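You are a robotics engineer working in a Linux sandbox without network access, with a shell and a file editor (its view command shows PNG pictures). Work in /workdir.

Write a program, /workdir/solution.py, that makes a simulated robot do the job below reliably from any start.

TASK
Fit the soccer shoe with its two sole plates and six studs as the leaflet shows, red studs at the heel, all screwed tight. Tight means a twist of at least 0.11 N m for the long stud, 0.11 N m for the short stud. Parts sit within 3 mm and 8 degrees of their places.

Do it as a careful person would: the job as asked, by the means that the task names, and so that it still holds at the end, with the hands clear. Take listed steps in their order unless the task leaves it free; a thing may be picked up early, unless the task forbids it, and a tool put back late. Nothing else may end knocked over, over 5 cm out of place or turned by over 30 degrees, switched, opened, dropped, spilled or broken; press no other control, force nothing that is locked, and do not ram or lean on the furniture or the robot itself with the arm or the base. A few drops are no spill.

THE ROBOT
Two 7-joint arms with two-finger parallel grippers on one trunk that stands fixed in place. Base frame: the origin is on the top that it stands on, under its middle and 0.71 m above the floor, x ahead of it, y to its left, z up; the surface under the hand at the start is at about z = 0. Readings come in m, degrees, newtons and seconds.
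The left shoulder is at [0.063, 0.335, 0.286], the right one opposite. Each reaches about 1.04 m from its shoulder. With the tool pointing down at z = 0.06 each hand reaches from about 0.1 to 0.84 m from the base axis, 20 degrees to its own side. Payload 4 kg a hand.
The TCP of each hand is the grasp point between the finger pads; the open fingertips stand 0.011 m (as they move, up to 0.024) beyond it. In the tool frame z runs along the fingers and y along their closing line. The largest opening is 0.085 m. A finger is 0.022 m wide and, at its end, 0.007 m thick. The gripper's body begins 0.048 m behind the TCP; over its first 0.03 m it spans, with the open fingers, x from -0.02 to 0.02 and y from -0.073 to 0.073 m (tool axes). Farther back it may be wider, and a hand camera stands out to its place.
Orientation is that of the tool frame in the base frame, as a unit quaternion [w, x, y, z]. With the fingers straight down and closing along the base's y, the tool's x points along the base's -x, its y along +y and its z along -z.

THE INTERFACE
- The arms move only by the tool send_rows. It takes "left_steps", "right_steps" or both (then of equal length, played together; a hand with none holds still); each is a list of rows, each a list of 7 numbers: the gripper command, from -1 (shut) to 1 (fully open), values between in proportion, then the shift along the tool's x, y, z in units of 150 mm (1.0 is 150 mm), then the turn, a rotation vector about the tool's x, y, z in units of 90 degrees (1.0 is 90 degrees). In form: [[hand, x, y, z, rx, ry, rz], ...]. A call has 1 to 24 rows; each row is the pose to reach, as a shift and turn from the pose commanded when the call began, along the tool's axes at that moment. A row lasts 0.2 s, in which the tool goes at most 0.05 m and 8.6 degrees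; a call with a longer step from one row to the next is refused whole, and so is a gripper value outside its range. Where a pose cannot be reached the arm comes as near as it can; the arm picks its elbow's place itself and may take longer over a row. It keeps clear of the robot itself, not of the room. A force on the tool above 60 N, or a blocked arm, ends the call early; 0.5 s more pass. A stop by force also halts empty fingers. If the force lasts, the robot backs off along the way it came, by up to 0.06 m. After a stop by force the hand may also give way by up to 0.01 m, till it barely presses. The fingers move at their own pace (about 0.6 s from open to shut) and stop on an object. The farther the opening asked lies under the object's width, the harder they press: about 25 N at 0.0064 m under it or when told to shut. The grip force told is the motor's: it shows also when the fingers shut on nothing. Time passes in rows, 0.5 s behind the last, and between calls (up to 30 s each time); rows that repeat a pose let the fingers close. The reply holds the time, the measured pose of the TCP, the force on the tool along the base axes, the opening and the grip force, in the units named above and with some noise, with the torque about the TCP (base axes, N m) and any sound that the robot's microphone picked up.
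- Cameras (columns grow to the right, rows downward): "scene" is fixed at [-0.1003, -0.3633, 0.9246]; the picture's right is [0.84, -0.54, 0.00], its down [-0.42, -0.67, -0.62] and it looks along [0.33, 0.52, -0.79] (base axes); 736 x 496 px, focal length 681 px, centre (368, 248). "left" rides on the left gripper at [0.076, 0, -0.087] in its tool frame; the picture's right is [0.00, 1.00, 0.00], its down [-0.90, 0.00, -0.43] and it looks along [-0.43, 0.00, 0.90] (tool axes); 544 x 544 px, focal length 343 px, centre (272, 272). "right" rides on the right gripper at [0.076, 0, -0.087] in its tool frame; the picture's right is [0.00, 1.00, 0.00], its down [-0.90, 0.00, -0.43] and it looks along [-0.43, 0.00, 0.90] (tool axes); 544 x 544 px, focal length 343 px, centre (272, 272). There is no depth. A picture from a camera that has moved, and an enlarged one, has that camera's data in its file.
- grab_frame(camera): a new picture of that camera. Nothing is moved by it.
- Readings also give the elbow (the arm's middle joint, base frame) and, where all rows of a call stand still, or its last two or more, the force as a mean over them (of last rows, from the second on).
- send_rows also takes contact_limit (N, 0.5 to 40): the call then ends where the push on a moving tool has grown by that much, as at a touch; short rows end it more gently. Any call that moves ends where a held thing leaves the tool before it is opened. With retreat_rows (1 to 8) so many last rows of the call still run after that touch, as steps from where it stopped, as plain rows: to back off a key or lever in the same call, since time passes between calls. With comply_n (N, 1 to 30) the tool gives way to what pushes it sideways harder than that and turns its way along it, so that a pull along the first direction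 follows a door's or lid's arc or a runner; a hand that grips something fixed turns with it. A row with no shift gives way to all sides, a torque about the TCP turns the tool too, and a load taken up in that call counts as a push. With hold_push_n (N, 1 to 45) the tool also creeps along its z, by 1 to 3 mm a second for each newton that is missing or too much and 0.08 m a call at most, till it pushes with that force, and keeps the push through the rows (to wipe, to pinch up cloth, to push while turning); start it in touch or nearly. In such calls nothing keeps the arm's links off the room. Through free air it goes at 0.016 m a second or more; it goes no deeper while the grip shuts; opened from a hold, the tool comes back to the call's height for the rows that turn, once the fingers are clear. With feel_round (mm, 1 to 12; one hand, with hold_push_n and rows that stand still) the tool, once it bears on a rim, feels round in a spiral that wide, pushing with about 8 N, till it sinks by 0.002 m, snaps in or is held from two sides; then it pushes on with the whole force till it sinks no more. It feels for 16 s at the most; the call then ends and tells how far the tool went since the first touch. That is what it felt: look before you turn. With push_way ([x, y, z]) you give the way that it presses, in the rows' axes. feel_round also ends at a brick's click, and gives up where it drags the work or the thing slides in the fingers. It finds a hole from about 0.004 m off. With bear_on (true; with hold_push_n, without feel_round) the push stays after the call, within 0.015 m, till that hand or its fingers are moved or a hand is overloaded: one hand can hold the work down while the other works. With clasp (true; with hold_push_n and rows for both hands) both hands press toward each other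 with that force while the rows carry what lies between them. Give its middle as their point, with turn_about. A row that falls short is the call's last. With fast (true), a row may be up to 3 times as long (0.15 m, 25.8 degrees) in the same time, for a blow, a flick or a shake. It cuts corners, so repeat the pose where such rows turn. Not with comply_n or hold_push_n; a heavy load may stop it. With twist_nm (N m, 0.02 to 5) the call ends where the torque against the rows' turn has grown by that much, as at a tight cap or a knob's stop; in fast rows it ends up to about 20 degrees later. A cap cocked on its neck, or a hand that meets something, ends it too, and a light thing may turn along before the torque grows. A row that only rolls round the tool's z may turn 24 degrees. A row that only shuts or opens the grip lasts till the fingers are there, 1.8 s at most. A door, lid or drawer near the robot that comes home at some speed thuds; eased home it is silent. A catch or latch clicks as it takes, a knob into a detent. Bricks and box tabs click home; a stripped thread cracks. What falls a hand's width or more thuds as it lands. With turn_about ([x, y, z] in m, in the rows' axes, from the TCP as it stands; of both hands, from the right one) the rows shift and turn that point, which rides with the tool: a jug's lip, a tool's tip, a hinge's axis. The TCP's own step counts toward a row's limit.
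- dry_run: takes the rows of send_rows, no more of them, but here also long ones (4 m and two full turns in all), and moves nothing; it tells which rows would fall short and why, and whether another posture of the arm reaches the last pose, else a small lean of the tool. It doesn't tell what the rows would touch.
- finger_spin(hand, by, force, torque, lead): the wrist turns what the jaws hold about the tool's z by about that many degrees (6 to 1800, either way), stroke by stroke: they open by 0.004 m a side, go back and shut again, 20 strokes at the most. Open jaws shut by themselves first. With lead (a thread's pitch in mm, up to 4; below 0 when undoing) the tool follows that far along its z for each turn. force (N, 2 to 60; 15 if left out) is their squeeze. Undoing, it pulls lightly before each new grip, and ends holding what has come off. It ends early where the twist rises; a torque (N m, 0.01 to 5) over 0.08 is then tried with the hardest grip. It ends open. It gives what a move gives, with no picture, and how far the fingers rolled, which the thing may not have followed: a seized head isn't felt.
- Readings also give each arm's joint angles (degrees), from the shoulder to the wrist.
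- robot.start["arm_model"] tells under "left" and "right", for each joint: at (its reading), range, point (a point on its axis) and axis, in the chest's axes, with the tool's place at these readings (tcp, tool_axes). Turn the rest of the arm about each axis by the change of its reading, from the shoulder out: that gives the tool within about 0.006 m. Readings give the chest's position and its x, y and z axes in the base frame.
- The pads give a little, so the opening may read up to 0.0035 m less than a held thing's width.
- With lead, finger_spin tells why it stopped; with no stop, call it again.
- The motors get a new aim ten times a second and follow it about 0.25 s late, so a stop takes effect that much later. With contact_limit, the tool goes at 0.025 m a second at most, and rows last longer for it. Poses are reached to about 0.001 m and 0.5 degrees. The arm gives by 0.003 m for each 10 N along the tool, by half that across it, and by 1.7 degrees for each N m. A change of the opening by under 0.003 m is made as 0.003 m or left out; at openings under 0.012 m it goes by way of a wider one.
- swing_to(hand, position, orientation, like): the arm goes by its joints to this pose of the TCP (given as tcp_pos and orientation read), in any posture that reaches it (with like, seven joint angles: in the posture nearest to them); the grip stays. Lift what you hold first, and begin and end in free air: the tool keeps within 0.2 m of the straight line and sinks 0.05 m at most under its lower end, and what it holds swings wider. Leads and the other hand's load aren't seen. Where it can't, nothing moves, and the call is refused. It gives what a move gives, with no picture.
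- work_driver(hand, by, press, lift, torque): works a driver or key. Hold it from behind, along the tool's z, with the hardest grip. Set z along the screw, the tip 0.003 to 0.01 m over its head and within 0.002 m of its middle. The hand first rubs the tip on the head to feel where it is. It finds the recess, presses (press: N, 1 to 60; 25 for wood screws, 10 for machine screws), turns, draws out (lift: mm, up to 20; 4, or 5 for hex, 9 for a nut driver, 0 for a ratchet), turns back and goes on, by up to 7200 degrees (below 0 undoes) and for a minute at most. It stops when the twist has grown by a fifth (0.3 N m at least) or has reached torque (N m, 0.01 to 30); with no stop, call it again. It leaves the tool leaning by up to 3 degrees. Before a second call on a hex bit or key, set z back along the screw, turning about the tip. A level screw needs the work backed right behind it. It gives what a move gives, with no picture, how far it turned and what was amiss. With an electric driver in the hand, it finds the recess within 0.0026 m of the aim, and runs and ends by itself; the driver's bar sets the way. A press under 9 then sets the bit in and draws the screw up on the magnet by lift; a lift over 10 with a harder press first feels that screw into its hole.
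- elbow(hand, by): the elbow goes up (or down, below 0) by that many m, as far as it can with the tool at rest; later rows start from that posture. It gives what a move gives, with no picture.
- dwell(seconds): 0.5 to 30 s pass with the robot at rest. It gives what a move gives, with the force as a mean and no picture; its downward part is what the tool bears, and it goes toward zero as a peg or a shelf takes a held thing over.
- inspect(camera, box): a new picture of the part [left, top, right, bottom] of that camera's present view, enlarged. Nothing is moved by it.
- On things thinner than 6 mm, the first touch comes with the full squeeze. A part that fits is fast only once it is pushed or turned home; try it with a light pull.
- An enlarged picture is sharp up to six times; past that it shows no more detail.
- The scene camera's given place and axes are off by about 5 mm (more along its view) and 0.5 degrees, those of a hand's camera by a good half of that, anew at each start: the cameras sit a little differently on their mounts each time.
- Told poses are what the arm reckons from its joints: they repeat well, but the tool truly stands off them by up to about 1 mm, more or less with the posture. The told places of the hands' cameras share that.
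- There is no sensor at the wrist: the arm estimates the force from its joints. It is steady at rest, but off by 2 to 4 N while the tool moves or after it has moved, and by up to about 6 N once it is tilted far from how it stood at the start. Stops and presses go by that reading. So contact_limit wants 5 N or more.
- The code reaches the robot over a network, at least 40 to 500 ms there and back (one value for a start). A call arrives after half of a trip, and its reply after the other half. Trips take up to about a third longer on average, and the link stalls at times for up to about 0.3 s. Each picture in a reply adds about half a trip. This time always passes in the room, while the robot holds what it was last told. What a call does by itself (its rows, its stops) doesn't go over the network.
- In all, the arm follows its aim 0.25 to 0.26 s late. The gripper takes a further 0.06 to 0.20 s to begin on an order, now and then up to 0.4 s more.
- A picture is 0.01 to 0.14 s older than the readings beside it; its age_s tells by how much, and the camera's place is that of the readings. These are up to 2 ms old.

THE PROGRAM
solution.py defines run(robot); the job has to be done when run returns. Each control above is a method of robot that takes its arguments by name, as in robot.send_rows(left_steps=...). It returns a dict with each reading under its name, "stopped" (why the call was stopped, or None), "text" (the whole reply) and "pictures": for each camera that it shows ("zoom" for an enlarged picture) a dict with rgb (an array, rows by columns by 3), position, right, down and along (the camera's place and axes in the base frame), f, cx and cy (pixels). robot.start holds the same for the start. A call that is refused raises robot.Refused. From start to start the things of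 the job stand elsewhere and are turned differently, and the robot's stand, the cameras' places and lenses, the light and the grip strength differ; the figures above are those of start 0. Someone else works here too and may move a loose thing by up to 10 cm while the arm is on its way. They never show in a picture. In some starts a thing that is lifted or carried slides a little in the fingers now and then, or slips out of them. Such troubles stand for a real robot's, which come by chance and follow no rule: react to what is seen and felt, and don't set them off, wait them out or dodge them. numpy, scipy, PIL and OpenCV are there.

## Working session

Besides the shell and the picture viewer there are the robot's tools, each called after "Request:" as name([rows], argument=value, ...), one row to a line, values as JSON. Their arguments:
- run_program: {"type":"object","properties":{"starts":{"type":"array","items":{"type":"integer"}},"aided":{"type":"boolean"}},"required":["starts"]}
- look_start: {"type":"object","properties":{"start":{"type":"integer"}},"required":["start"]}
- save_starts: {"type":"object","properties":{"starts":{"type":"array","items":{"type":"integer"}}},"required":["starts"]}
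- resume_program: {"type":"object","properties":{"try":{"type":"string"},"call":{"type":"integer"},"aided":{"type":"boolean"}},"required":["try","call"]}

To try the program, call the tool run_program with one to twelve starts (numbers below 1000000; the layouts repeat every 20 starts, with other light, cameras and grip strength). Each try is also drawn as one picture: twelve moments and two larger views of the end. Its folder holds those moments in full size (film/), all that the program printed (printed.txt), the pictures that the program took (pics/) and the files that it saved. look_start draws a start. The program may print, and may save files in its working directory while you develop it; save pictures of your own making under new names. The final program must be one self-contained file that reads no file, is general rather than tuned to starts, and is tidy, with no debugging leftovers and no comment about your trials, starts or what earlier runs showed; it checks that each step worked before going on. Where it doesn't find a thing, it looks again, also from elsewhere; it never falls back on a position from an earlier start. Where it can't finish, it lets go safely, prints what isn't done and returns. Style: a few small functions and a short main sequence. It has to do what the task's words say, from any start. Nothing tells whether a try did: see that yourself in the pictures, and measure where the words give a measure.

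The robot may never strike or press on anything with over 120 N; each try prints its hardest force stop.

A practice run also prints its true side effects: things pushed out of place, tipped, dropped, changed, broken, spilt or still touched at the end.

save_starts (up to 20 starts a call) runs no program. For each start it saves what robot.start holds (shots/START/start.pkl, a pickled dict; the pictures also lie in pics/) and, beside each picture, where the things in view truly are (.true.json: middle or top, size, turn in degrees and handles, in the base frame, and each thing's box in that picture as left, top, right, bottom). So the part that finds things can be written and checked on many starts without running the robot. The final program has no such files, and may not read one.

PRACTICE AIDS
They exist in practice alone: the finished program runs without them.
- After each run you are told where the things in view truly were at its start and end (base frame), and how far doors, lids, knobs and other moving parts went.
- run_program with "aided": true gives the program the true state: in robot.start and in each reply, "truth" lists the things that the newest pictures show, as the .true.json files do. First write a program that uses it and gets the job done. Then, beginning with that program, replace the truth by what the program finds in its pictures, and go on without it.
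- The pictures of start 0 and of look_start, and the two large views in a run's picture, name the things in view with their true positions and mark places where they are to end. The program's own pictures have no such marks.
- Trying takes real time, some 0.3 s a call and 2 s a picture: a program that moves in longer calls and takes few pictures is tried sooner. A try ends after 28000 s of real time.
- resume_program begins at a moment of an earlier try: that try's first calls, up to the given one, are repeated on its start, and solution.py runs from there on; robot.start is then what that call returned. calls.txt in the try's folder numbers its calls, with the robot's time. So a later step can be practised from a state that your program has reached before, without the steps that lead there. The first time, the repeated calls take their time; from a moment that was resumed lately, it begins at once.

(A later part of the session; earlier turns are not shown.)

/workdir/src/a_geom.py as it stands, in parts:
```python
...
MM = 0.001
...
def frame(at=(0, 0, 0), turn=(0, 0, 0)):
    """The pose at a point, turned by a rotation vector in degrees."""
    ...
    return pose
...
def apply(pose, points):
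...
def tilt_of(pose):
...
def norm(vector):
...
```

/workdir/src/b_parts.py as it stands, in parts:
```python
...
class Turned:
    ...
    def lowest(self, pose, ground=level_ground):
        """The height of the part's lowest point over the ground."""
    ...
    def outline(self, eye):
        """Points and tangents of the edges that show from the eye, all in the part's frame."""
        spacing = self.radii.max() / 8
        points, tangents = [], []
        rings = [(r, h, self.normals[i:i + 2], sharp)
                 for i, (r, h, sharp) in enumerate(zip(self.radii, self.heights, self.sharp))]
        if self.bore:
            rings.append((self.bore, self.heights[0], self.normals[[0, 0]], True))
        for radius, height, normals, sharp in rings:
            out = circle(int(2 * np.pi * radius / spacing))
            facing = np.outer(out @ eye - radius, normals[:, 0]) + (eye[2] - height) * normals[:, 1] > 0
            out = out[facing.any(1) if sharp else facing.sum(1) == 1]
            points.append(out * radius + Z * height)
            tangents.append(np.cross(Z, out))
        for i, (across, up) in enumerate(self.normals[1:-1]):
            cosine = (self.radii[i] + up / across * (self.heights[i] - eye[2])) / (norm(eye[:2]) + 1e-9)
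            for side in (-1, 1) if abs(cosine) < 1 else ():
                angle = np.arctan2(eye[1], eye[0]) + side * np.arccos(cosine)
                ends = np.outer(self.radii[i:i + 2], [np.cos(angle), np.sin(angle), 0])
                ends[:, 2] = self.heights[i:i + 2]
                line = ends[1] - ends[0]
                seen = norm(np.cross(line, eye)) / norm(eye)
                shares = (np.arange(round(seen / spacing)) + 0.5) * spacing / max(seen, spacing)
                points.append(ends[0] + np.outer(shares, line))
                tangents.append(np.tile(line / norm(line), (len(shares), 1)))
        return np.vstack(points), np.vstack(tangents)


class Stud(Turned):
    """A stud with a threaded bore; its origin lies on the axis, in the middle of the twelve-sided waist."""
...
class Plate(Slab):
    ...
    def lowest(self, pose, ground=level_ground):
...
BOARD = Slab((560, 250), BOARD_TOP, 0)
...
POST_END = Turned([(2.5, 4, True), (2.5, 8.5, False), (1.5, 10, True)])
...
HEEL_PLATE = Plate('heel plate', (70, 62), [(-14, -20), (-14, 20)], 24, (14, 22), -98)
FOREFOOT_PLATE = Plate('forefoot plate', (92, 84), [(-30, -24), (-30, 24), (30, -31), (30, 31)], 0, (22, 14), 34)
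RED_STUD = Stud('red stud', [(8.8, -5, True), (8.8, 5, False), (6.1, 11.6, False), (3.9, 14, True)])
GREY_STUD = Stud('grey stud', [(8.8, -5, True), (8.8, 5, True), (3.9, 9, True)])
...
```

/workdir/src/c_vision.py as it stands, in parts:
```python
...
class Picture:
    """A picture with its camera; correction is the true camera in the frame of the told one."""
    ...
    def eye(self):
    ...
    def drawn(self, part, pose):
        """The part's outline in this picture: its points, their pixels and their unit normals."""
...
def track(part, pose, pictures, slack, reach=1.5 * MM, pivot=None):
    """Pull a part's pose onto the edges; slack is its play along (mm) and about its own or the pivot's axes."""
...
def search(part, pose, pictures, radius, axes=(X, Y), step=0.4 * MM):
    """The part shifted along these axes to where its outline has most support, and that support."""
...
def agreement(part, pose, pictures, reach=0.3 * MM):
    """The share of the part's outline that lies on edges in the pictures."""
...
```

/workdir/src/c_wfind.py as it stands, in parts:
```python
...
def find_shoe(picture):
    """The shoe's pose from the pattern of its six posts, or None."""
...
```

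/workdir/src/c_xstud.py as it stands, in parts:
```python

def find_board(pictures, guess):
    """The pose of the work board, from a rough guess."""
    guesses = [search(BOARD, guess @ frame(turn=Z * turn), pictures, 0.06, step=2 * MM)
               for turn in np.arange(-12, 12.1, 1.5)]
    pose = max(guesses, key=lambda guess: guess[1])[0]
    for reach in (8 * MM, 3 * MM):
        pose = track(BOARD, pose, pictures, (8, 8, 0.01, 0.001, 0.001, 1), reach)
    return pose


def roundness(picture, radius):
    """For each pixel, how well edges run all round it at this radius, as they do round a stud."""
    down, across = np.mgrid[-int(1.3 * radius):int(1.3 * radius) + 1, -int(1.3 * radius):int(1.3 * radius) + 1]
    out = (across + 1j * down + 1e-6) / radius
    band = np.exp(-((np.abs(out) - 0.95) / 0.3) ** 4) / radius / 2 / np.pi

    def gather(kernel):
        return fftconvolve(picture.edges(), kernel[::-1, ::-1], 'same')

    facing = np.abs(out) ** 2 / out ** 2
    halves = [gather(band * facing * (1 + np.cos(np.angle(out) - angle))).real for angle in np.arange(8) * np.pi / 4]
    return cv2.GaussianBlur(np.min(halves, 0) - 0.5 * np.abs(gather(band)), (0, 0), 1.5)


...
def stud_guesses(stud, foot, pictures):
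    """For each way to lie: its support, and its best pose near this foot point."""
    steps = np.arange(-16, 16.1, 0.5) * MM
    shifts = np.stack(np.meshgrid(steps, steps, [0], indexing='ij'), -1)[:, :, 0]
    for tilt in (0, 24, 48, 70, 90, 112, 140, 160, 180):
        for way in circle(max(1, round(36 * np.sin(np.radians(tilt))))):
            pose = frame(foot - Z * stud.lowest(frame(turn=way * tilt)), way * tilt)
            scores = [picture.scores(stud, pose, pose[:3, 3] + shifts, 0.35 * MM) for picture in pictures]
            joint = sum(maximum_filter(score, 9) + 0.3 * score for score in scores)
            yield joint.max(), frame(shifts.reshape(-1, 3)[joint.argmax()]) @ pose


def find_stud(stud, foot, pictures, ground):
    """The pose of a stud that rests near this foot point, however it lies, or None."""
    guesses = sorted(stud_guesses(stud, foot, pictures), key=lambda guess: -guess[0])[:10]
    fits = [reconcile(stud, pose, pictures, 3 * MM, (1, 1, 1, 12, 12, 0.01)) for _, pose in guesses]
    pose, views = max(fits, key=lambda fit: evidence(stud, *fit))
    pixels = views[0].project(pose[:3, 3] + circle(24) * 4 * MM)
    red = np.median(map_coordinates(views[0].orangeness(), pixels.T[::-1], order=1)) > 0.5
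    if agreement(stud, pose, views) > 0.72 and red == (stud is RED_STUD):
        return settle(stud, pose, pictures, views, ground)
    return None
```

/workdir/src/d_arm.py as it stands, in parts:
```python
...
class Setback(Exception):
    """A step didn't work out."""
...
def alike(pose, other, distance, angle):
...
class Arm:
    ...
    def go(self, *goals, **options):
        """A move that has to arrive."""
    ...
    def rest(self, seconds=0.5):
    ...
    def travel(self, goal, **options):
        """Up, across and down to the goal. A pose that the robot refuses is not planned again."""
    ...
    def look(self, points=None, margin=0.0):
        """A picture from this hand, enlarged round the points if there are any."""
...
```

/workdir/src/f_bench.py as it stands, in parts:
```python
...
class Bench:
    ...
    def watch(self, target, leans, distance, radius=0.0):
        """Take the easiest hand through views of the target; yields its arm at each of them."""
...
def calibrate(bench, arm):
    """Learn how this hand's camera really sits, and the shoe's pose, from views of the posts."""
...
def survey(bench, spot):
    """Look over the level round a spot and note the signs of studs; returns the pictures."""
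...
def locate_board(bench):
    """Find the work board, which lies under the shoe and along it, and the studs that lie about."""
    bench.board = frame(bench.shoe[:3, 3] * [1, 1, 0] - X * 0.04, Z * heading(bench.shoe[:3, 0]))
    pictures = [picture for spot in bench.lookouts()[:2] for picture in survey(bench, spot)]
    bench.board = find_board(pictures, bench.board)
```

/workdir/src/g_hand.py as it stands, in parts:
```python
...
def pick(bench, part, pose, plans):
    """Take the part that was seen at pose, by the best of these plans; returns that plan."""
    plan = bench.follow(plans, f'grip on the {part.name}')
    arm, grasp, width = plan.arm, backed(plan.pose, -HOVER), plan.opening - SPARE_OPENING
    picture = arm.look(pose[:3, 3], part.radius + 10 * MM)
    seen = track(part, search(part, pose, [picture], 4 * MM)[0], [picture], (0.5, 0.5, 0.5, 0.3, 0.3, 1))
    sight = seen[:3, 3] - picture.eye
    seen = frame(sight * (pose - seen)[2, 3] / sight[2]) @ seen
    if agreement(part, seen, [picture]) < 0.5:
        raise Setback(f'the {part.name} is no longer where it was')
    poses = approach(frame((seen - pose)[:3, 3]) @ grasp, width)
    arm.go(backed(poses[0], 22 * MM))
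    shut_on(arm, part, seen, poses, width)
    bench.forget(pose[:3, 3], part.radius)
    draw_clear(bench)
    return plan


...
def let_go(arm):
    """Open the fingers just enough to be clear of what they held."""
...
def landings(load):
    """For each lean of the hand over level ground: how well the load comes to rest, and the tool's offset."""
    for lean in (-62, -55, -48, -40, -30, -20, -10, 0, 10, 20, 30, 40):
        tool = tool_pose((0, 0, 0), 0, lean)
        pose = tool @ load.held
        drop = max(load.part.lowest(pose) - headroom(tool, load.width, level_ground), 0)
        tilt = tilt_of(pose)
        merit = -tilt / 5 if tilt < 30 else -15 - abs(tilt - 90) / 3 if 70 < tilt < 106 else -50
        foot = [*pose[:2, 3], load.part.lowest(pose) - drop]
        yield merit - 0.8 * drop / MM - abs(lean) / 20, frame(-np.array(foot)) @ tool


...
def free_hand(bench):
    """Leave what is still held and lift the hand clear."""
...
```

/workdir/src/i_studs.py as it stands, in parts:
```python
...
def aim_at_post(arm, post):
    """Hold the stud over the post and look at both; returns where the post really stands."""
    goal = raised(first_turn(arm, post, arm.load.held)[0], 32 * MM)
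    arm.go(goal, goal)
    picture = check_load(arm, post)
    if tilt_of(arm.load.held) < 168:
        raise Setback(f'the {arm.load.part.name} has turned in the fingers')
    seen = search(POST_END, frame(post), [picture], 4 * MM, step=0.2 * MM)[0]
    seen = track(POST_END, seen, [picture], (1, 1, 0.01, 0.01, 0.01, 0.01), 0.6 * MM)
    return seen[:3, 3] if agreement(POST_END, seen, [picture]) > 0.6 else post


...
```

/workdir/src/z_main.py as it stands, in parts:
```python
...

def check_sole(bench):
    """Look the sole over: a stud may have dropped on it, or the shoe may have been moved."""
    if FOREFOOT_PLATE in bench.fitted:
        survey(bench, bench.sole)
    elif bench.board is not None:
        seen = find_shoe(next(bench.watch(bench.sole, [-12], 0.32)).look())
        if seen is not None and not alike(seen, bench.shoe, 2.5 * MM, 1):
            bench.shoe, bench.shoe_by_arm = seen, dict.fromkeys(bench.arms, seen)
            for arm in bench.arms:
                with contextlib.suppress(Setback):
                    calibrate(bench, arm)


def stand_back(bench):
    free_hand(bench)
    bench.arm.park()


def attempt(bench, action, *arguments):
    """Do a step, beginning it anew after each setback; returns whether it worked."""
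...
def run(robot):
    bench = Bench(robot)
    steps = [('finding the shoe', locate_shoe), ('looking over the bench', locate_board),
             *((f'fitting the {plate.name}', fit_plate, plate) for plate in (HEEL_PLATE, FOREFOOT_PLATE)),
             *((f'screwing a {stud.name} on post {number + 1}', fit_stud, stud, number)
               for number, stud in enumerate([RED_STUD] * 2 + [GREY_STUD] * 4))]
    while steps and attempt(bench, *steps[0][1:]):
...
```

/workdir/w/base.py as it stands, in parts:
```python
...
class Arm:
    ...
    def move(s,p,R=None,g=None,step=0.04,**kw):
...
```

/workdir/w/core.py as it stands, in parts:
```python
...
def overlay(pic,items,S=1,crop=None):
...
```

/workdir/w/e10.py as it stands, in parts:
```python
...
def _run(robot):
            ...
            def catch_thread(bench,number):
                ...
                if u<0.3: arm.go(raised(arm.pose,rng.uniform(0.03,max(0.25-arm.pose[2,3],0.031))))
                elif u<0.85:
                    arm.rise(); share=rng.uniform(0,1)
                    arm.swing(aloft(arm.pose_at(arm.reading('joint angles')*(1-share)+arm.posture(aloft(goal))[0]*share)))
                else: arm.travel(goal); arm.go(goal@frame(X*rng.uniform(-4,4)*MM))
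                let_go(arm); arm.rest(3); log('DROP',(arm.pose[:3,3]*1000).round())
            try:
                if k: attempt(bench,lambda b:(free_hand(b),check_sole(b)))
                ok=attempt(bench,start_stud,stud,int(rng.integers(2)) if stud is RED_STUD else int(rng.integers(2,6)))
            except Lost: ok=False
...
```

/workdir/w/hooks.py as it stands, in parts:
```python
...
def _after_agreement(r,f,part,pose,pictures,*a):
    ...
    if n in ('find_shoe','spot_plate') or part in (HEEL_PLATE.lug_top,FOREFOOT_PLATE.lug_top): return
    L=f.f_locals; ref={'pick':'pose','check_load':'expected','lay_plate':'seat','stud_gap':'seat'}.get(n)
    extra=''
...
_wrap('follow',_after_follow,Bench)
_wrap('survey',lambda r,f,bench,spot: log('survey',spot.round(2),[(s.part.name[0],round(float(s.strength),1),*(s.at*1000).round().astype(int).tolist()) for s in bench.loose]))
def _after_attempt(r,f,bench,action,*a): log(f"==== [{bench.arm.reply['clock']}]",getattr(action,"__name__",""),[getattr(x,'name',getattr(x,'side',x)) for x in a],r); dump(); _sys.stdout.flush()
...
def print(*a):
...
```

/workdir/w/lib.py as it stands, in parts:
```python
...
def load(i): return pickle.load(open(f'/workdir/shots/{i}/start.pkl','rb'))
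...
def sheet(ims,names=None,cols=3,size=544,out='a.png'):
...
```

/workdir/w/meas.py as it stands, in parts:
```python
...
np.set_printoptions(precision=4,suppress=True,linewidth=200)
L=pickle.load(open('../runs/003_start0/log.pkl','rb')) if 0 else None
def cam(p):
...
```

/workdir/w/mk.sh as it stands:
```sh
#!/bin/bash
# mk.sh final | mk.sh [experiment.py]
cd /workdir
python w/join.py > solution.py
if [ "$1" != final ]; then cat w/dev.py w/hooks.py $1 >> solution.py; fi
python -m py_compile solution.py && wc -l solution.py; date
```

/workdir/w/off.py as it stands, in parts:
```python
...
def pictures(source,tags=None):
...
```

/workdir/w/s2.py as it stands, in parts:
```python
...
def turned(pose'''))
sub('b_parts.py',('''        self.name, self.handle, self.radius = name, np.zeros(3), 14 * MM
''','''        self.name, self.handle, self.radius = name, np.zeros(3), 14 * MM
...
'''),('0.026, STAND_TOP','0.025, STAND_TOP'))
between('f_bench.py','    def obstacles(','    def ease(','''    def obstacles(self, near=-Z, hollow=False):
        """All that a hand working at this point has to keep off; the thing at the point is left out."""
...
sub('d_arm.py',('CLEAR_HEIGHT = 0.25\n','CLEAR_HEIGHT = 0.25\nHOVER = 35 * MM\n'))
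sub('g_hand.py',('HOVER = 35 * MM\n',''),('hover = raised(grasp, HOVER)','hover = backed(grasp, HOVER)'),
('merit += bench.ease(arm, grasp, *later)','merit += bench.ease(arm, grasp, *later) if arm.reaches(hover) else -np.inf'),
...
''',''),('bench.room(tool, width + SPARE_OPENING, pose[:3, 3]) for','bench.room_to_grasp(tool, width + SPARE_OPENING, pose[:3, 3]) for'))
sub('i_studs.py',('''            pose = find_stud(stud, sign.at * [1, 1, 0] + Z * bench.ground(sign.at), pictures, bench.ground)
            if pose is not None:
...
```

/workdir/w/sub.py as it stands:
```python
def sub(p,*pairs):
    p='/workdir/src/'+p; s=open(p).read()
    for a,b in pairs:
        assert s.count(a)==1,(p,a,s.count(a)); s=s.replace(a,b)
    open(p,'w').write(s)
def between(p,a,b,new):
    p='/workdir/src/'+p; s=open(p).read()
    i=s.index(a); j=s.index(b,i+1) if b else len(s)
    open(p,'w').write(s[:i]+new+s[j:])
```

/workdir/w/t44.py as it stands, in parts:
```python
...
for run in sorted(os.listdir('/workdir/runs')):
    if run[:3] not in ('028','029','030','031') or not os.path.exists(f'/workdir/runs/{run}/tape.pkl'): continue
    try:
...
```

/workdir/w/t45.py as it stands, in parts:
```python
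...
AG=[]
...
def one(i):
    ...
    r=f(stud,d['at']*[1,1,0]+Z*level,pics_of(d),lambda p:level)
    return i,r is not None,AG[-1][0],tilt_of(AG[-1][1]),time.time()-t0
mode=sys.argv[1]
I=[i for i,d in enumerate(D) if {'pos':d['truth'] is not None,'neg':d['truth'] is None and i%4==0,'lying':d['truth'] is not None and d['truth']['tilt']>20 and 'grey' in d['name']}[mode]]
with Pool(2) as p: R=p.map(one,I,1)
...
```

```bash
cd /workdir; grep -E "LOCATED|plan |Setback" runs/033_start39/log.txt | cut -c1-150 | tail -36
```

```text
#51 LOCATED heel plate [337.9 265.4   6. ] tilt 0 ('heel plate', [0.337, 0.265, 0.013], 0)
#55 plan grip on the heel plate 3.8 left True [337.9 253.8  72.7] yaw -90 lean 12
#83 LOCATED forefoot plate [ 336.4 -187.1    6. ] tilt 0 ('forefoot plate', [0.336, -0.187, 0.013], 0)
#87 plan grip on the forefoot plate 8.9 left True [ 336.4 -187.1   70.9] yaw 34 lean 0
#114 LOCATED red stud [232.8 140.4  11. ] tilt 0 ('long stud', [0.232, 0.14, 0.016], 0)
#120 plan grip on the red stud 92.7 right True [232.8 140.4  67.1] yaw 0 lean 0
#151 LOCATED red stud [181.  -46.   11.1] tilt 0 ('long stud', [0.181, -0.047, 0.016], 0)
#157 plan grip on the red stud 92.3 left True [181.  -46.   67.1] yaw -150 lean 0
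#187 LOCATED grey stud [167.4 120.4   5. ] tilt 0 ('short stud', [0.167, 0.12, 0.007], 0)
#193 plan grip on the grey stud 86.0 right True [160.9 120.4  61.1] yaw 0 lean 0
#224 LOCATED grey stud [ 199.9 -103.4   11. ] tilt 0 ('short stud', [0.2, -0.104, 0.013], 0)
#230 plan grip on the grey stud 91.7 left True [ 199.9 -103.4   67.1] yaw -180 lean 0
#261 LOCATED grey stud [167.3  15.1   8.8] tilt 90 ('short stud', [0.165, 0.015, 0.008], 90)
#265 plan grip on the grey stud -19.4 left False [157.5  14.1  64.9] yaw -174 lean -10
#275 plan free spot for the grey stud -10.3 left False [ 236.9 -195.8   51.5] yaw -210 lean -10
#287 LOCATED grey stud [ 240.6 -196.8   14.8] tilt 90 ('short stud', [0.238, -0.196, 0.014], 90)
#291 plan grip on the grey stud -9.9 left False [ 223.4 -186.8   69.4] yaw -210 lean -20
#301 plan free spot for the grey stud -10.4 left False [ 295.4 -193.8   49.1] yaw -210 lean -20
#314 LOCATED grey stud [ 302.9 -197.    14.8] tilt 90 ('short stud', [0.301, -0.196, 0.014], 90)
#318 plan grip on the grey stud -8.9 left False [ 310.  -201.1   68.6] yaw -210 lean 5
#329 plan free spot for the grey stud -5.2 left False [ 319.5 -189.8   42. ] yaw -210 lean -62
#342 LOCATED grey stud [ 330.5 -195.4   15. ] tilt 180 ('short stud', [0.33, -0.195, 0.013], 180)
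#346 plan grip on the grey stud -23.7 left False [ 309.5 -207.5   69.5] yaw 30 lean 24
#357 plan free spot for the grey stud -18.8 left False [218.6 273.8  42. ] yaw 60 lean -62
#369 LOCATED grey stud [210.8 260.   14.8] tilt 90 ('short stud', [0.209, 0.258, 0.014], 90)
#375 plan grip on the grey stud -13.9 right False [200.5 243.   69.4] yaw -121 lean -20
#385 plan free spot for the grey stud -10.5 right False [236.5 251.2  49.9] yaw -120 lean -20
#398 LOCATED grey stud [239.9 257.   14.8] tilt 90 ('short stud', [0.238, 0.254, 0.014], 90)
#402 plan grip on the grey stud -10.7 right False [227.2 234.9  69.5] yaw -120 lean -25
#413 plan free spot for the grey stud -3.1 right False [201.7 -61.   46.6] yaw -60 lean 40
Setback: the grey stud did not come to stand
#445 LOCATED grey stud [208.3 -71.6  11. ] tilt 0 ('short stud', [0.208, -0.072, 0.013], 0)
#449 plan grip on the grey stud 94.9 left True [208.3 -71.6  67.1] yaw -225 lean 0
#479 LOCATED grey stud [195.4 157.4  11. ] tilt 0 ('short stud', [0.195, 0.157, 0.013], 0)
#485 plan grip on the grey stud 92.9 right True [195.4 157.4  67.1] yaw -15 lean 0
```

```bash
cd /workdir; sed -n '/^#30[0-9] /,/^#346 plan/p' runs/033_start39/log.txt | cut -c1-170; cd w; cat > t47.py <<'E'
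from off import *
import sys
run,lo,hi=sys.argv[1],int(sys.argv[2]),int(sys.argv[3])
ims=[];names=[]
P=[p for p in pictures(run) if lo<=p.e['call']<=hi]
PARTS={x.name:x for x in (RED_STUD,GREY_STUD,HEEL_PLATE,FOREFOOT_PLATE)}
for k,p in enumerate(P):
    fit=p.e.get('fit') or (k+1<len(P) and p.e['tag']=='two_views' and P[k+1].e.get('fit'))
    if fit and fit[0] in PARTS: ims.append(overlay(p,[(PARTS[fit[0]],fit[1])],2,(fit[1][:3,3],PARTS[fit[0]].radius*1.4)))
    else: ims.append(p.rgb.astype(np.uint8))
    names.append(f"{p.e['call']} {p.e['tag']}")
sheet(ims,names,cols=int(sys.argv[4]) if len(sys.argv)>4 else 4,size=330)
E
python t47.py 033_start39 305 345 3
```

```text
#301 plan free spot for the grey stud -10.4 left False [ 295.4 -193.8   49.1] yaw -210 lean -20
#302 [576.1] put_down l p=[ 296.1 -193.9   34.3] F=[-0.3, 0.7, 2.2] w=16.3 q7=-63.2  
#314 find_stud grey stud ag=0.87 [ 302.7 -197.2   15. ] tilt 90 
#314 LOCATED grey stud [ 302.9 -197.    14.8] tilt 90 ('short stud', [0.301, -0.196, 0.014], 90)
#318 plan grip on the grey stud -8.9 left False [ 310.  -201.1   68.6] yaw -210 lean 5
#319 pick grey stud ag=0.82 [ 302.6 -197.3   14.8] tilt 90 d=[-0.3 -0.2  0. ] turn=[-0.   0.1 -0. ]
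#321 [615.0] shut_on l p=[ 307.8 -200.1   34.2] F=[2.8, -0.5, 1.0] w=27.1 q7=-32.3  
#322 [615.9] shut_on l p=[ 306.6 -199.8   33.4] F=[1.8, -1.4, 0.8] w=27.1 q7=-32.5  
#323 [617.1] shut_on l p=[ 306.8 -199.9   33.7] F=[1.9, -1.7, 0.6] w=16.3 q7=-32.5  
#329 plan free spot for the grey stud -5.2 left False [ 319.5 -189.8   42. ] yaw -210 lean -62
#330 [634.4] put_down l p=[ 319.9 -190.4   28.3] F=[-2.0, -0.9, 4.2] w=16.3 q7=-172.4 stopped in row 6 (left hand): the force on the tool changed by as much as was asked;
#342 find_stud grey stud ag=0.97 [ 330.6 -195.7   16.7] tilt 180 
#342 LOCATED grey stud [ 330.5 -195.4   15. ] tilt 180 ('short stud', [0.33, -0.195, 0.013], 180)
#346 plan grip on the grey stud -23.7 left False [ 309.5 -207.5   69.5] yaw 30 lean 24
```

View /workdir/w/a.png

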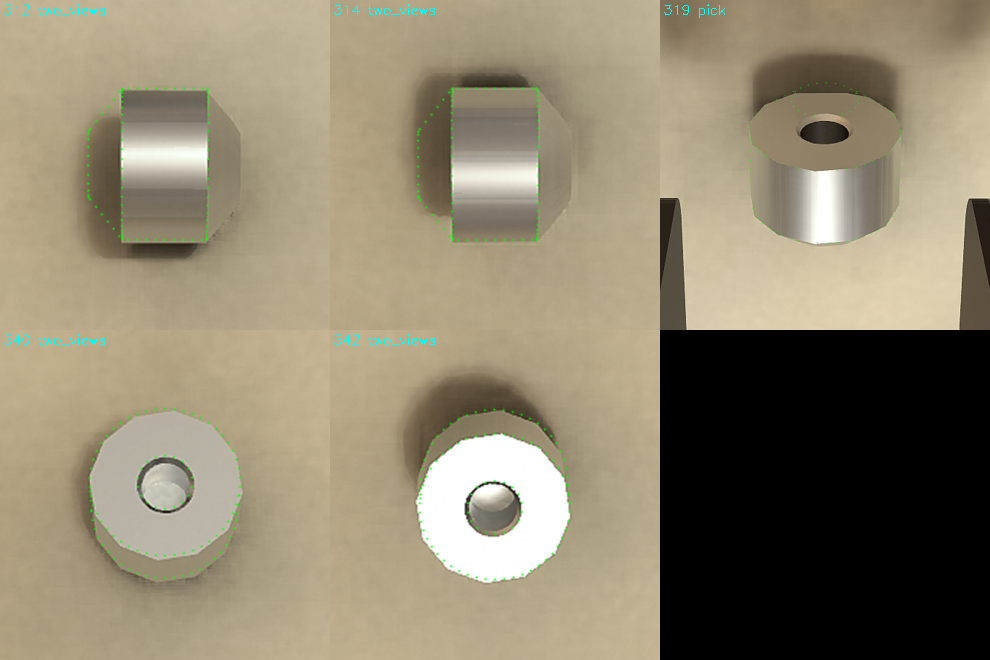

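```bash
cd /workdir/w; ls -la S44.pkl; ls ../runs/*/tape.pkl | sed 's/..\/runs\///; s/\/tape.pkl//' | tr '\n' ' '; python - <<'E'
from sub import *
sub('b_parts.py',("""            facing = np.outer(out @ eye - radius, normals[:, 0]) + (eye[2] - height) * normals[:, 1] > 0
            out = out[facing.any(1) if sharp else facing.sum(1) == 1]
""","""            facing = np.outer(out @ eye - radius, normals[:, 0]) + (eye[2] - height) * normals[:, 1]
            out = out[facing.max(1) > 0.08 * norm(eye) if sharp else facing.prod(1) < 0]
"""))
sub('g_hand.py',("merit = -tilt / 5 if tilt < 30 else -15 - abs(tilt - 90) / 3 if 70 < tilt < 106 else -50","merit = -tilt ** 2 / 130 if tilt < 40 else -18 - abs(tilt - 90) / 3 if 70 < tilt < 106 else -50"))
E
sed -i "s/('028','029','030','031')/('028','029','030','031','033')/" t44.py; python t44.py | tail -2 | head -1; ls -la S44.pkl
```

```text
009_start0 010_start0 010_start19 011_start0 012_start0 013_start0 014_start0 015_start1 015_start10 015_start11 015_start12 015_start13 015_start15 015_start17 015_start2 015_start5 015_start6 015_start7 015_start8 016_start13 017_start0 018_start0 019_start0 019_start10 019_start11 019_start15 019_start17 019_start19 019_start2 019_start5 019_start7 019_start8 020_start1 020_start12 020_start14 020_start15 020_start16 020_start3 020_start4 020_start6 020_start7 020_start8 020_start9 021_start8 022_start8 023_start8 024_start0 024_start15 024_start4 024_start8 025_start0 025_start15 025_start4 027_start11 029_start2 033_start32 033_start33 033_start34 033_start35 033_start36 033_start38 033_start39 033_start53 033_start54 033_start55 Counter({('grey stud', 0): 43, ('red stud', 0): 20, ('grey stud', None): 9, ('grey stud', 90): 5, ('red stud', 90): 4, ('red stud', 45): 2, ('grey stud', 180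): 1})
-rw-r--r-- 1 agent agent 57226224 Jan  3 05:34 S44.pklls: cannot access 'S44.pkl': No such file or directory
```

```bash
cd /workdir/w; python - <<'E'
s=open('t45.py').read()
s=s.replace("    return i,r is not None,AG[-1][0],tilt_of(AG[-1][1]),time.time()-t0",
"""    off=0
    if r is not None and d['truth']: off=(d['truth']['centre']-apply(r,Z*stud.heights[[0,-1]].mean()))@r[:3,2]/MM
    return i,r is not None and off>-2.2,AG[-1][0],tilt_of(AG[-1][1]),time.time()-t0""")
s=s.replace("d['truth'] is None and i%4==0","d['truth'] is None")
open('t45.py','w').write(s)
E
python t45.py pos | cut -c1-170; python t45.py neg | cut -c1-170
```

```text
57 033_start39 398 grey stud False 0.65 140 (90, [0.238, 0.254, 0.014]) [0.239 0.258 0.016]
75 bad 1 ag quantiles [0.65 0.88 0.93 0.95 0.97 0.99 0.99] time 4.637475159962972
9 bad 0 ag quantiles [0.28 0.3  0.36 0.41 0.42 0.45 0.45] time 4.2960893048180475
```

```bash
cd /workdir/w; cat > t48.py <<'E'
from off import *
from multiprocessing import Pool
D=pickle.load(open('S44.pkl','rb'))
def pics_of(d): return [Picture(dict(z,rgb=cv2.imdecode(z['rgb'],-1)),c) for z,c in d['pics']]
def one(i):
    d=D[i]; pics=pics_of(d); stud=RED_STUD if 'red' in d['name'] else GREY_STUD
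    fit=d['fit']; level=stud.lowest(fit); level=min((0,0.006,0.018,0.156,0.160),key=lambda l:abs(l-level))
    axis=fit[:3,2]*(-1 if (d['run'],d['call'])==('033_start39',314) else 1)
    G=list(stud_guesses(stud,d['at']*[1,1,0]+Z*level,pics))
    s=np.array([g[0] for g in G]); n=np.array([sum(len(p.drawn(stud,g[1])[0]) for p in pics) for g in G])
    good=np.array([g[1][:3,2]@axis>np.cos(np.radians(16)) and norm((g[1]-fit)[:3,3])<0.005 for g in G])
    out=[]
    for v in (s,s/np.sqrt(n),s/n,s-0.1*n):
        o=np.argsort(-v); out.append(int(np.argmax(good[o])) if good.any() else -1)
    return i,d['name'],d['truth']['tilt'],out
I=[i for i,d in enumerate(D) if d['truth'] and (d['truth']['tilt']>10 or i%5==0)]
with Pool(2) as p:
    for r in p.map(one,I): print(r)
E
python t48.py
```

```text
(0, 'red stud', 90, [0, 0, 0, 0])
(1, 'red stud', 90, [0, 0, 0, 0])
(5, 'grey stud', 0, [0, 0, 0, 0])
(9, 'red stud', 90, [0, 0, 0, 0])
(10, 'red stud', 0, [0, 0, 0, 0])
(15, 'grey stud', 0, [0, 0, 0, 0])
(20, 'grey stud', 0, [0, 0, 0, 0])
(22, 'red stud', 25, [0, 0, 0, 0])
(25, 'grey stud', 0, [0, 0, 0, 0])
(30, 'red stud', 0, [0, 0, 0, 0])
(35, 'red stud', 0, [0, 0, 0, 0])
(50, 'grey stud', 0, [0, 0, 0, 0])
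(52, 'grey stud', 90, [0, 0, 7, 0])
(53, 'grey stud', 90, [0, 0, 0, 0])
(54, 'grey stud', 90, [4, 1, 1, 1])
(55, 'grey stud', 180, [0, 0, 0, 0])
(56, 'grey stud', 90, [0, 0, 0, 0])
(57, 'grey stud', 90, [27, 4, 0, 8])
(64, 'red stud', 90, [0, 0, 0, 0])
(65, 'red stud', 0, [0, 0, 0, 0])
(70, 'grey stud', 0, [0, 0, 0, 0])
(75, 'grey stud', 0, [0, 0, 0, 0])
(77, 'red stud', 25, [0, 0, 0, 0])
(80, 'grey stud', 0, [0, 0, 0, 0])
```

```bash
cd /workdir; for k in "aim_at_post post" "pick .* stud" "pick .* plate" "check_load .* stud" "check_load .* plate" "lay_plate" "stud_gap"; do cat runs/0{19,20,28,30,33}_*/{log,printed}.txt 2>/dev/null | grep -E "$k.* ag=" | sed -E 's/.*ag=([0-9.]+).*/\1/' | python -c "
import sys,numpy as np
a=np.sort([float(x) for x in sys.stdin]); print('$k',len(a),a[:14],np.median(a))"; done; cat w/e7.py
```

```text
aim_at_post post 177 [0.85 0.85 0.85 0.86 0.86 0.86 0.86 0.86 0.86 0.86 0.86 0.87 0.87 0.87] 0.9
pick .* stud 329 [0.11 0.12 0.15 0.15 0.16 0.19 0.2  0.2  0.2  0.21 0.23 0.23 0.24 0.26] 0.98
pick .* plate 98 [0.13 0.13 0.14 0.15 0.19 0.44 0.52 0.58 0.59 0.64 0.64 0.67 0.67 0.67] 0.75
check_load .* stud 177 [0.69 0.74 0.75 0.76 0.77 0.77 0.77 0.78 0.78 0.79 0.79 0.79 0.79 0.8 ] 0.94
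check_load .* plate 248 [0.53 0.54 0.57 0.63 0.64 0.64 0.64 0.65 0.65 0.65 0.66 0.66 0.66 0.66] 0.8
lay_plate 58 [0.68 0.71 0.71 0.71 0.71 0.71 0.71 0.72 0.72 0.72 0.73 0.73 0.73 0.73] 0.785
stud_gap 285 [0.9  0.91 0.92 0.92 0.93 0.93 0.93 0.93 0.93 0.93 0.93 0.94 0.94 0.94] 0.98

_lay=lay_plate; _locate=locate_plate; LOST=[]
def locate_plate(bench,plate):
    try: return _locate(bench,plate)
    except Setback as e:
        if 'not found' in str(e):
            LOST.append(1)
            if len(LOST)>=MAXLOST: print('LOST',plate.name); raise SystemExit(0)
        raise
MAXLOST=2
def _run(robot):
    global lay_plate
    bench=Bench(robot); attempt(bench,locate_shoe); attempt(bench,locate_board)
    rng=np.random.default_rng(int(abs(robot.start['pictures']['scene']['rgb'].sum()))+SEED)
    for plate in (HEEL_PLATE,FOREFOOT_PLATE)[::rng.choice([1,-1])]:
        for k in range(DROPS+1):
            def drop(arm,seat):
                for _ in range(50):
                    if rng.random()<0.4: at=apply(bench.shoe,[np.sign(plate.seat[0,3])*rng.uniform(0.09,0.17),rng.uniform(-0.05,0.04),0]); lean=0; z=0.25
                    else: at=apply(bench.shoe,[np.sign(plate.seat[0,3])*rng.uniform(0.17,0.24),rng.uniform(-0.08,0.02),0]); lean=rng.uniform(-75,-45); z=0.25
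                    goal=tool_pose([*at[:2],z],rng.uniform(0,360),lean)
                    if arm.reaches(goal) and bench.room(goal,0.03)>0.02:
                        try: arm.travel(goal); break
                        except NoWay: pass
                let_go(arm); arm.rest(2); log('DROP',at.round(2),lean)
            lay_plate=drop if k<DROPS else _lay
            if k: 
                with contextlib.suppress(Setback): free_hand(bench); check_sole(bench)
            ok=attempt(bench,fit_plate,plate)
            if k<DROPS and ok: bench.fitted.remove(plate)
            if not ok: print('FAILED',plate.name,k); break
        else: print('OK',plate.name)
        if not attempt(bench,free_hand): return
SEED=2; DROPS=3; QUIET=True
```

```bash
cd /workdir; grep -E "(check_load|pick) .* plate ag=0\.(4|5|6[0-5])" runs/0{19,20,28,30,33}_*/{log,printed}.txt 2>/dev/null | cut -c6-190
```

```text
019_start0/printed.txt:#99 check_load forefoot plate ag=0.64 [342.3  65.5 171.7] tilt 0 d=[-0. -0.  0.] turn=[ 0.   0.  -0.1]  ev 48/50 held [ 0.8  0.5 30. ]
019_start1/printed.txt:#112 check_load forefoot plate ag=0.53 [341.1  63.4 198.8] tilt 10 d=[-0.5 -1.7 -2.7] turn=[ -1.  -10.   -0.6] SLID ev 28/28 held [ 4.1  0.4 35.4]
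019_start1/printed.txt:#114 check_load forefoot plate ag=0.54 [341.5  66.7 177.7] tilt 0 d=[-0.  -0.1 -0. ] turn=[0.  0.  0.2]  ev 28/24 held [ 4.1  0.5 35.4]
019_start1/printed.txt:#116 check_load forefoot plate ag=0.57 [342.2  65.8 171.7] tilt 0 d=[ 0. -0. -0.] turn=[ 0.  0. -0.]  ev 31/29 held [ 4.2  0.4 35.4]
019_start10/printed.txt:#97 check_load forefoot plate ag=0.65 [343.   67.3 178.3] tilt 0 d=[ 0.  -0.1 -0. ] turn=[ 0.   0.  -0.1]  ev 51/52 held [ 0.8 -0.5 30.2]
019_start11/printed.txt:#101 check_load forefoot plate ag=0.63 [356.4  58.1 201.1] tilt 0 d=[-0.1  0.9 -0. ] turn=[ 0. -0.  0.]  ev 40/41 held [ 0.7 -0.1 30.4]
019_start11/printed.txt:#103 check_load forefoot plate ag=0.64 [356.4  57.4 178. ] tilt 0 d=[-0. -0.  0.] turn=[-0.  0.  0.]  ev 42/44 held [ 0.7 -0.1 30.4]
019_start12/printed.txt:#97 check_load forefoot plate ag=0.65 [292.2  65.9 199.5] tilt 0 d=[-0.3 -0.  -0. ] turn=[ 0.  -0.  -0.2]  ev 43/48 held [ 0.   0.3 30.3]
019_start12/printed.txt:#99 check_load forefoot plate ag=0.65 [291.7  64.5 178. ] tilt 0 d=[ 0. -0. -0.] turn=[ 0.  -0.   0.1]  ev 44/48 held [ 0.   0.3 30.3]
019_start5/printed.txt:#99 check_load forefoot plate ag=0.64 [340.9 -34.  172.1] tilt 0 d=[ 0.  0. -0.] turn=[ 0.  0. -0.]  ev 46/47 held [ 0.4 -0.1 30.4]
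020_start14/log.txt:#52 pick heel plate ag=0.52 [405.6 161.6   3.8] tilt 6 d=[-0.3  1.7  0. ] turn=[ 0.  -0.1 -0.2]
020_start14/log.txt:#77 pick heel plate ag=0.58 [406.1 158.4   4.3] tilt 5 d=[-1.1 -1.4  0. ] turn=[0.7 0.2 0.6]
020_start4/log.txt:#133 pick forefoot plate ag=0.44 [154.6 229.1   4. ] tilt 5 d=[-2.1 -2.   0. ] turn=[ 0.1 -0.1  0. ]
020_start4/log.txt:#180 pick forefoot plate ag=0.64 [156.8 228.9   9. ] tilt 0 d=[ 1.4 -0.9  0. ] turn=[-0.1  0.  -0. ]
020_start4/log.txt:#221 pick forefoot plate ag=0.59 [156.3 227.4   8. ] tilt 3 d=[-0.5 -2.8  0. ] turn=[ 0.1 -0.3 -0.1]
020_start4/log.txt:#289 pick forefoot plate ag=0.64 [156.3 229.6   8.9] tilt 1 d=[0.7 0.4 0. ] turn=[0.  0.5 0.4]
```

```bash
cd /workdir/w; python - <<'E'
from sub import *
between('c_xstud.py','def find_board','def roundness','''def find_slab(slab, guess, pictures, radius):
    """The pose of a level slab that lies within radius of a rough guess."""
    guesses = [search(slab, guess @ frame(turn=Z * turn), pictures, radius, step=2 * MM)
               for turn in np.arange(-12, 12.1, 1.5)]
    pose = max(guesses, key=lambda guess: guess[1])[0]
    for reach in (8 * MM, 3 * MM):
        pose = track(slab, pose, pictures, (8, 8, 0.01, 0.001, 0.001, 1), reach)
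    return pose


def find_plated_shoe(picture, guess):
    """The shoe's pose from the outline of both plates on its sole, or None."""
    plating = copy.copy(HEEL_PLATE)
    plating.rim = np.vstack([apply(plate.seat, plate.rim) for plate in PLATES])
    plating.outward = np.vstack([plate.outward for plate in PLATES])
    pose = find_slab(plating, find_slab(plating, guess, [picture], 0.11), [picture], 0.03)
    return pose if agreement(plating, pose, [picture]) > 0.55 else None


''')
sub('c_xstud.py',("""            yield joint.max(), frame(""","""            length = sum(len(picture.drawn(stud, pose)[0]) for picture in pictures)
            yield joint.max() / np.sqrt(length), frame("""),("-guess[0])[:10]","-guess[0])[:12]"))
sub('b_parts.py',("RED_STUD = Stud(","PLATES = (HEEL_PLATE, FOREFOOT_PLATE)\nRED_STUD = Stud("))
sub('f_bench.py',("find_board(pictures, bench.board)","find_slab(BOARD, bench.board, pictures, 0.06)"))
sub('g_hand.py',("""    if agreement(part, seen, [picture]) < 0.5:
        raise Setback(f'the {part.name} sits askew""","""    if agreement(part, seen, [picture]) < 0.4:
        raise Setback(f'the {part.name} sits askew"""))
sub('i_studs.py',("""    return seen[:3, 3] if agreement(POST_END, seen, [picture]) > 0.6 else post
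""","""    if agreement(POST_END, seen, [picture]) < 0.6:
        raise Setback('the post is no longer where it was')
    return seen[:3, 3]
"""))
between('z_main.py','def check_sole','def stand_back','''def check_sole(bench):
    """Look the sole over: the shoe may have been moved, or a stud may have dropped on it."""
    picture, plated = next(bench.watch(bench.sole, [-12], 0.32)).look(), len(bench.fitted) == len(PLATES)
    seen = find_plated_shoe(picture, bench.shoe) if plated else find_shoe(picture)
    moved = seen is not None and not alike(seen, bench.shoe, 2.5 * MM, 1)
    if moved:
        bench.shoe, bench.shoe_by_arm = seen, dict.fromkeys(bench.arms, seen)
    if plated:
        survey(bench, bench.sole)
    elif moved:
        for arm in bench.arms:
            with contextlib.suppress(Setback):
                calibrate(bench, arm)


''')
sub('z_main.py',("""                free_hand(bench)
                check_sole(bench)
""","""                free_hand(bench)
            if setbacks and bench.board is not None:
                check_sole(bench)
"""),("for plate in (HEEL_PLATE, FOREFOOT_PLATE))","for plate in PLATES)"))
s=open('e10.py').read()
s=s.replace("        for k in range(DROPS+1):\n","        number=int(rng.integers(2)) if stud is RED_STUD else int(rng.integers(2,6))\n        for k in range(DROPS+1):\n",1)
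s=s.replace("ok=attempt(bench,start_stud,stud,int(rng.integers(2)) if stud is RED_STUD else int(rng.integers(2,6)))","ok=attempt(bench,start_stud,stud,number)")
s=s.replace("elif u<0.85:","else:").replace("                else: arm.travel(goal); arm.go(goal@frame(X*rng.uniform(-4,4)*MM))\n","")
s=s.replace("                let_go(arm); arm.rest(3)","                arm.move(arm.pose@frame(turn=Y*rng.uniform(-16,16))) if arm.pose[2,3]>0.2 else None\n                let_go(arm); arm.rest(3)")
open('e10.py','w').write(s)
s=open('hooks.py').read()
s=s.replace("'stud_gap':'seat'}","'stud_gap':'seat','find_plated_shoe':'guess'}")
s=s.replace("for s in bench.loose]))","for s in bench.loose if s.strength>0.5]))")
open('hooks.py','w').write(s)
E
tail -24 e10.py; ./mk.sh w/e10.py
```

```text
    for stud in (RED_STUD,GREY_STUD)[::rng.choice([1,-1])]:
        first=max((s for s in bench.loose if s.part is stud),key=lambda s:s.strength)
        for s in bench.loose:
            if s is not first and s.part is stud and s.strength>0.55: OTHERS.append(s.at); s.part=Marker
        number=int(rng.integers(2)) if stud is RED_STUD else int(rng.integers(2,6))
        for k in range(DROPS+1):
            def catch_thread(bench,number):
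                arm=bench.arm
                if k==DROPS: put_down(bench); return
                goal=raised(first_turn(arm,bench.post(number),arm.load.held)[0],32*MM); u=rng.random()
                if u<0.3: arm.go(raised(arm.pose,rng.uniform(0.03,max(0.25-arm.pose[2,3],0.031))))
                else:
                    arm.rise(); share=rng.uniform(0,1)
                    arm.swing(aloft(arm.pose_at(arm.reading('joint angles')*(1-share)+arm.posture(aloft(goal))[0]*share)))
                arm.move(arm.pose@frame(turn=Y*rng.uniform(-16,16))) if arm.pose[2,3]>0.2 else None
                let_go(arm); arm.rest(3); log('DROP',(arm.pose[:3,3]*1000).round())
            try:
                if k: attempt(bench,lambda b:(free_hand(b),check_sole(b)))
                ok=attempt(bench,start_stud,stud,number)
            except Lost: ok=False
            if not ok: print('FAILED',stud.name,k); break
        else: print('OK',stud.name)
        if not attempt(bench,free_hand): return
SEED=1; DROPS=3; QUIET=True
1879 solution.py
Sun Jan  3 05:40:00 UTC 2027
```

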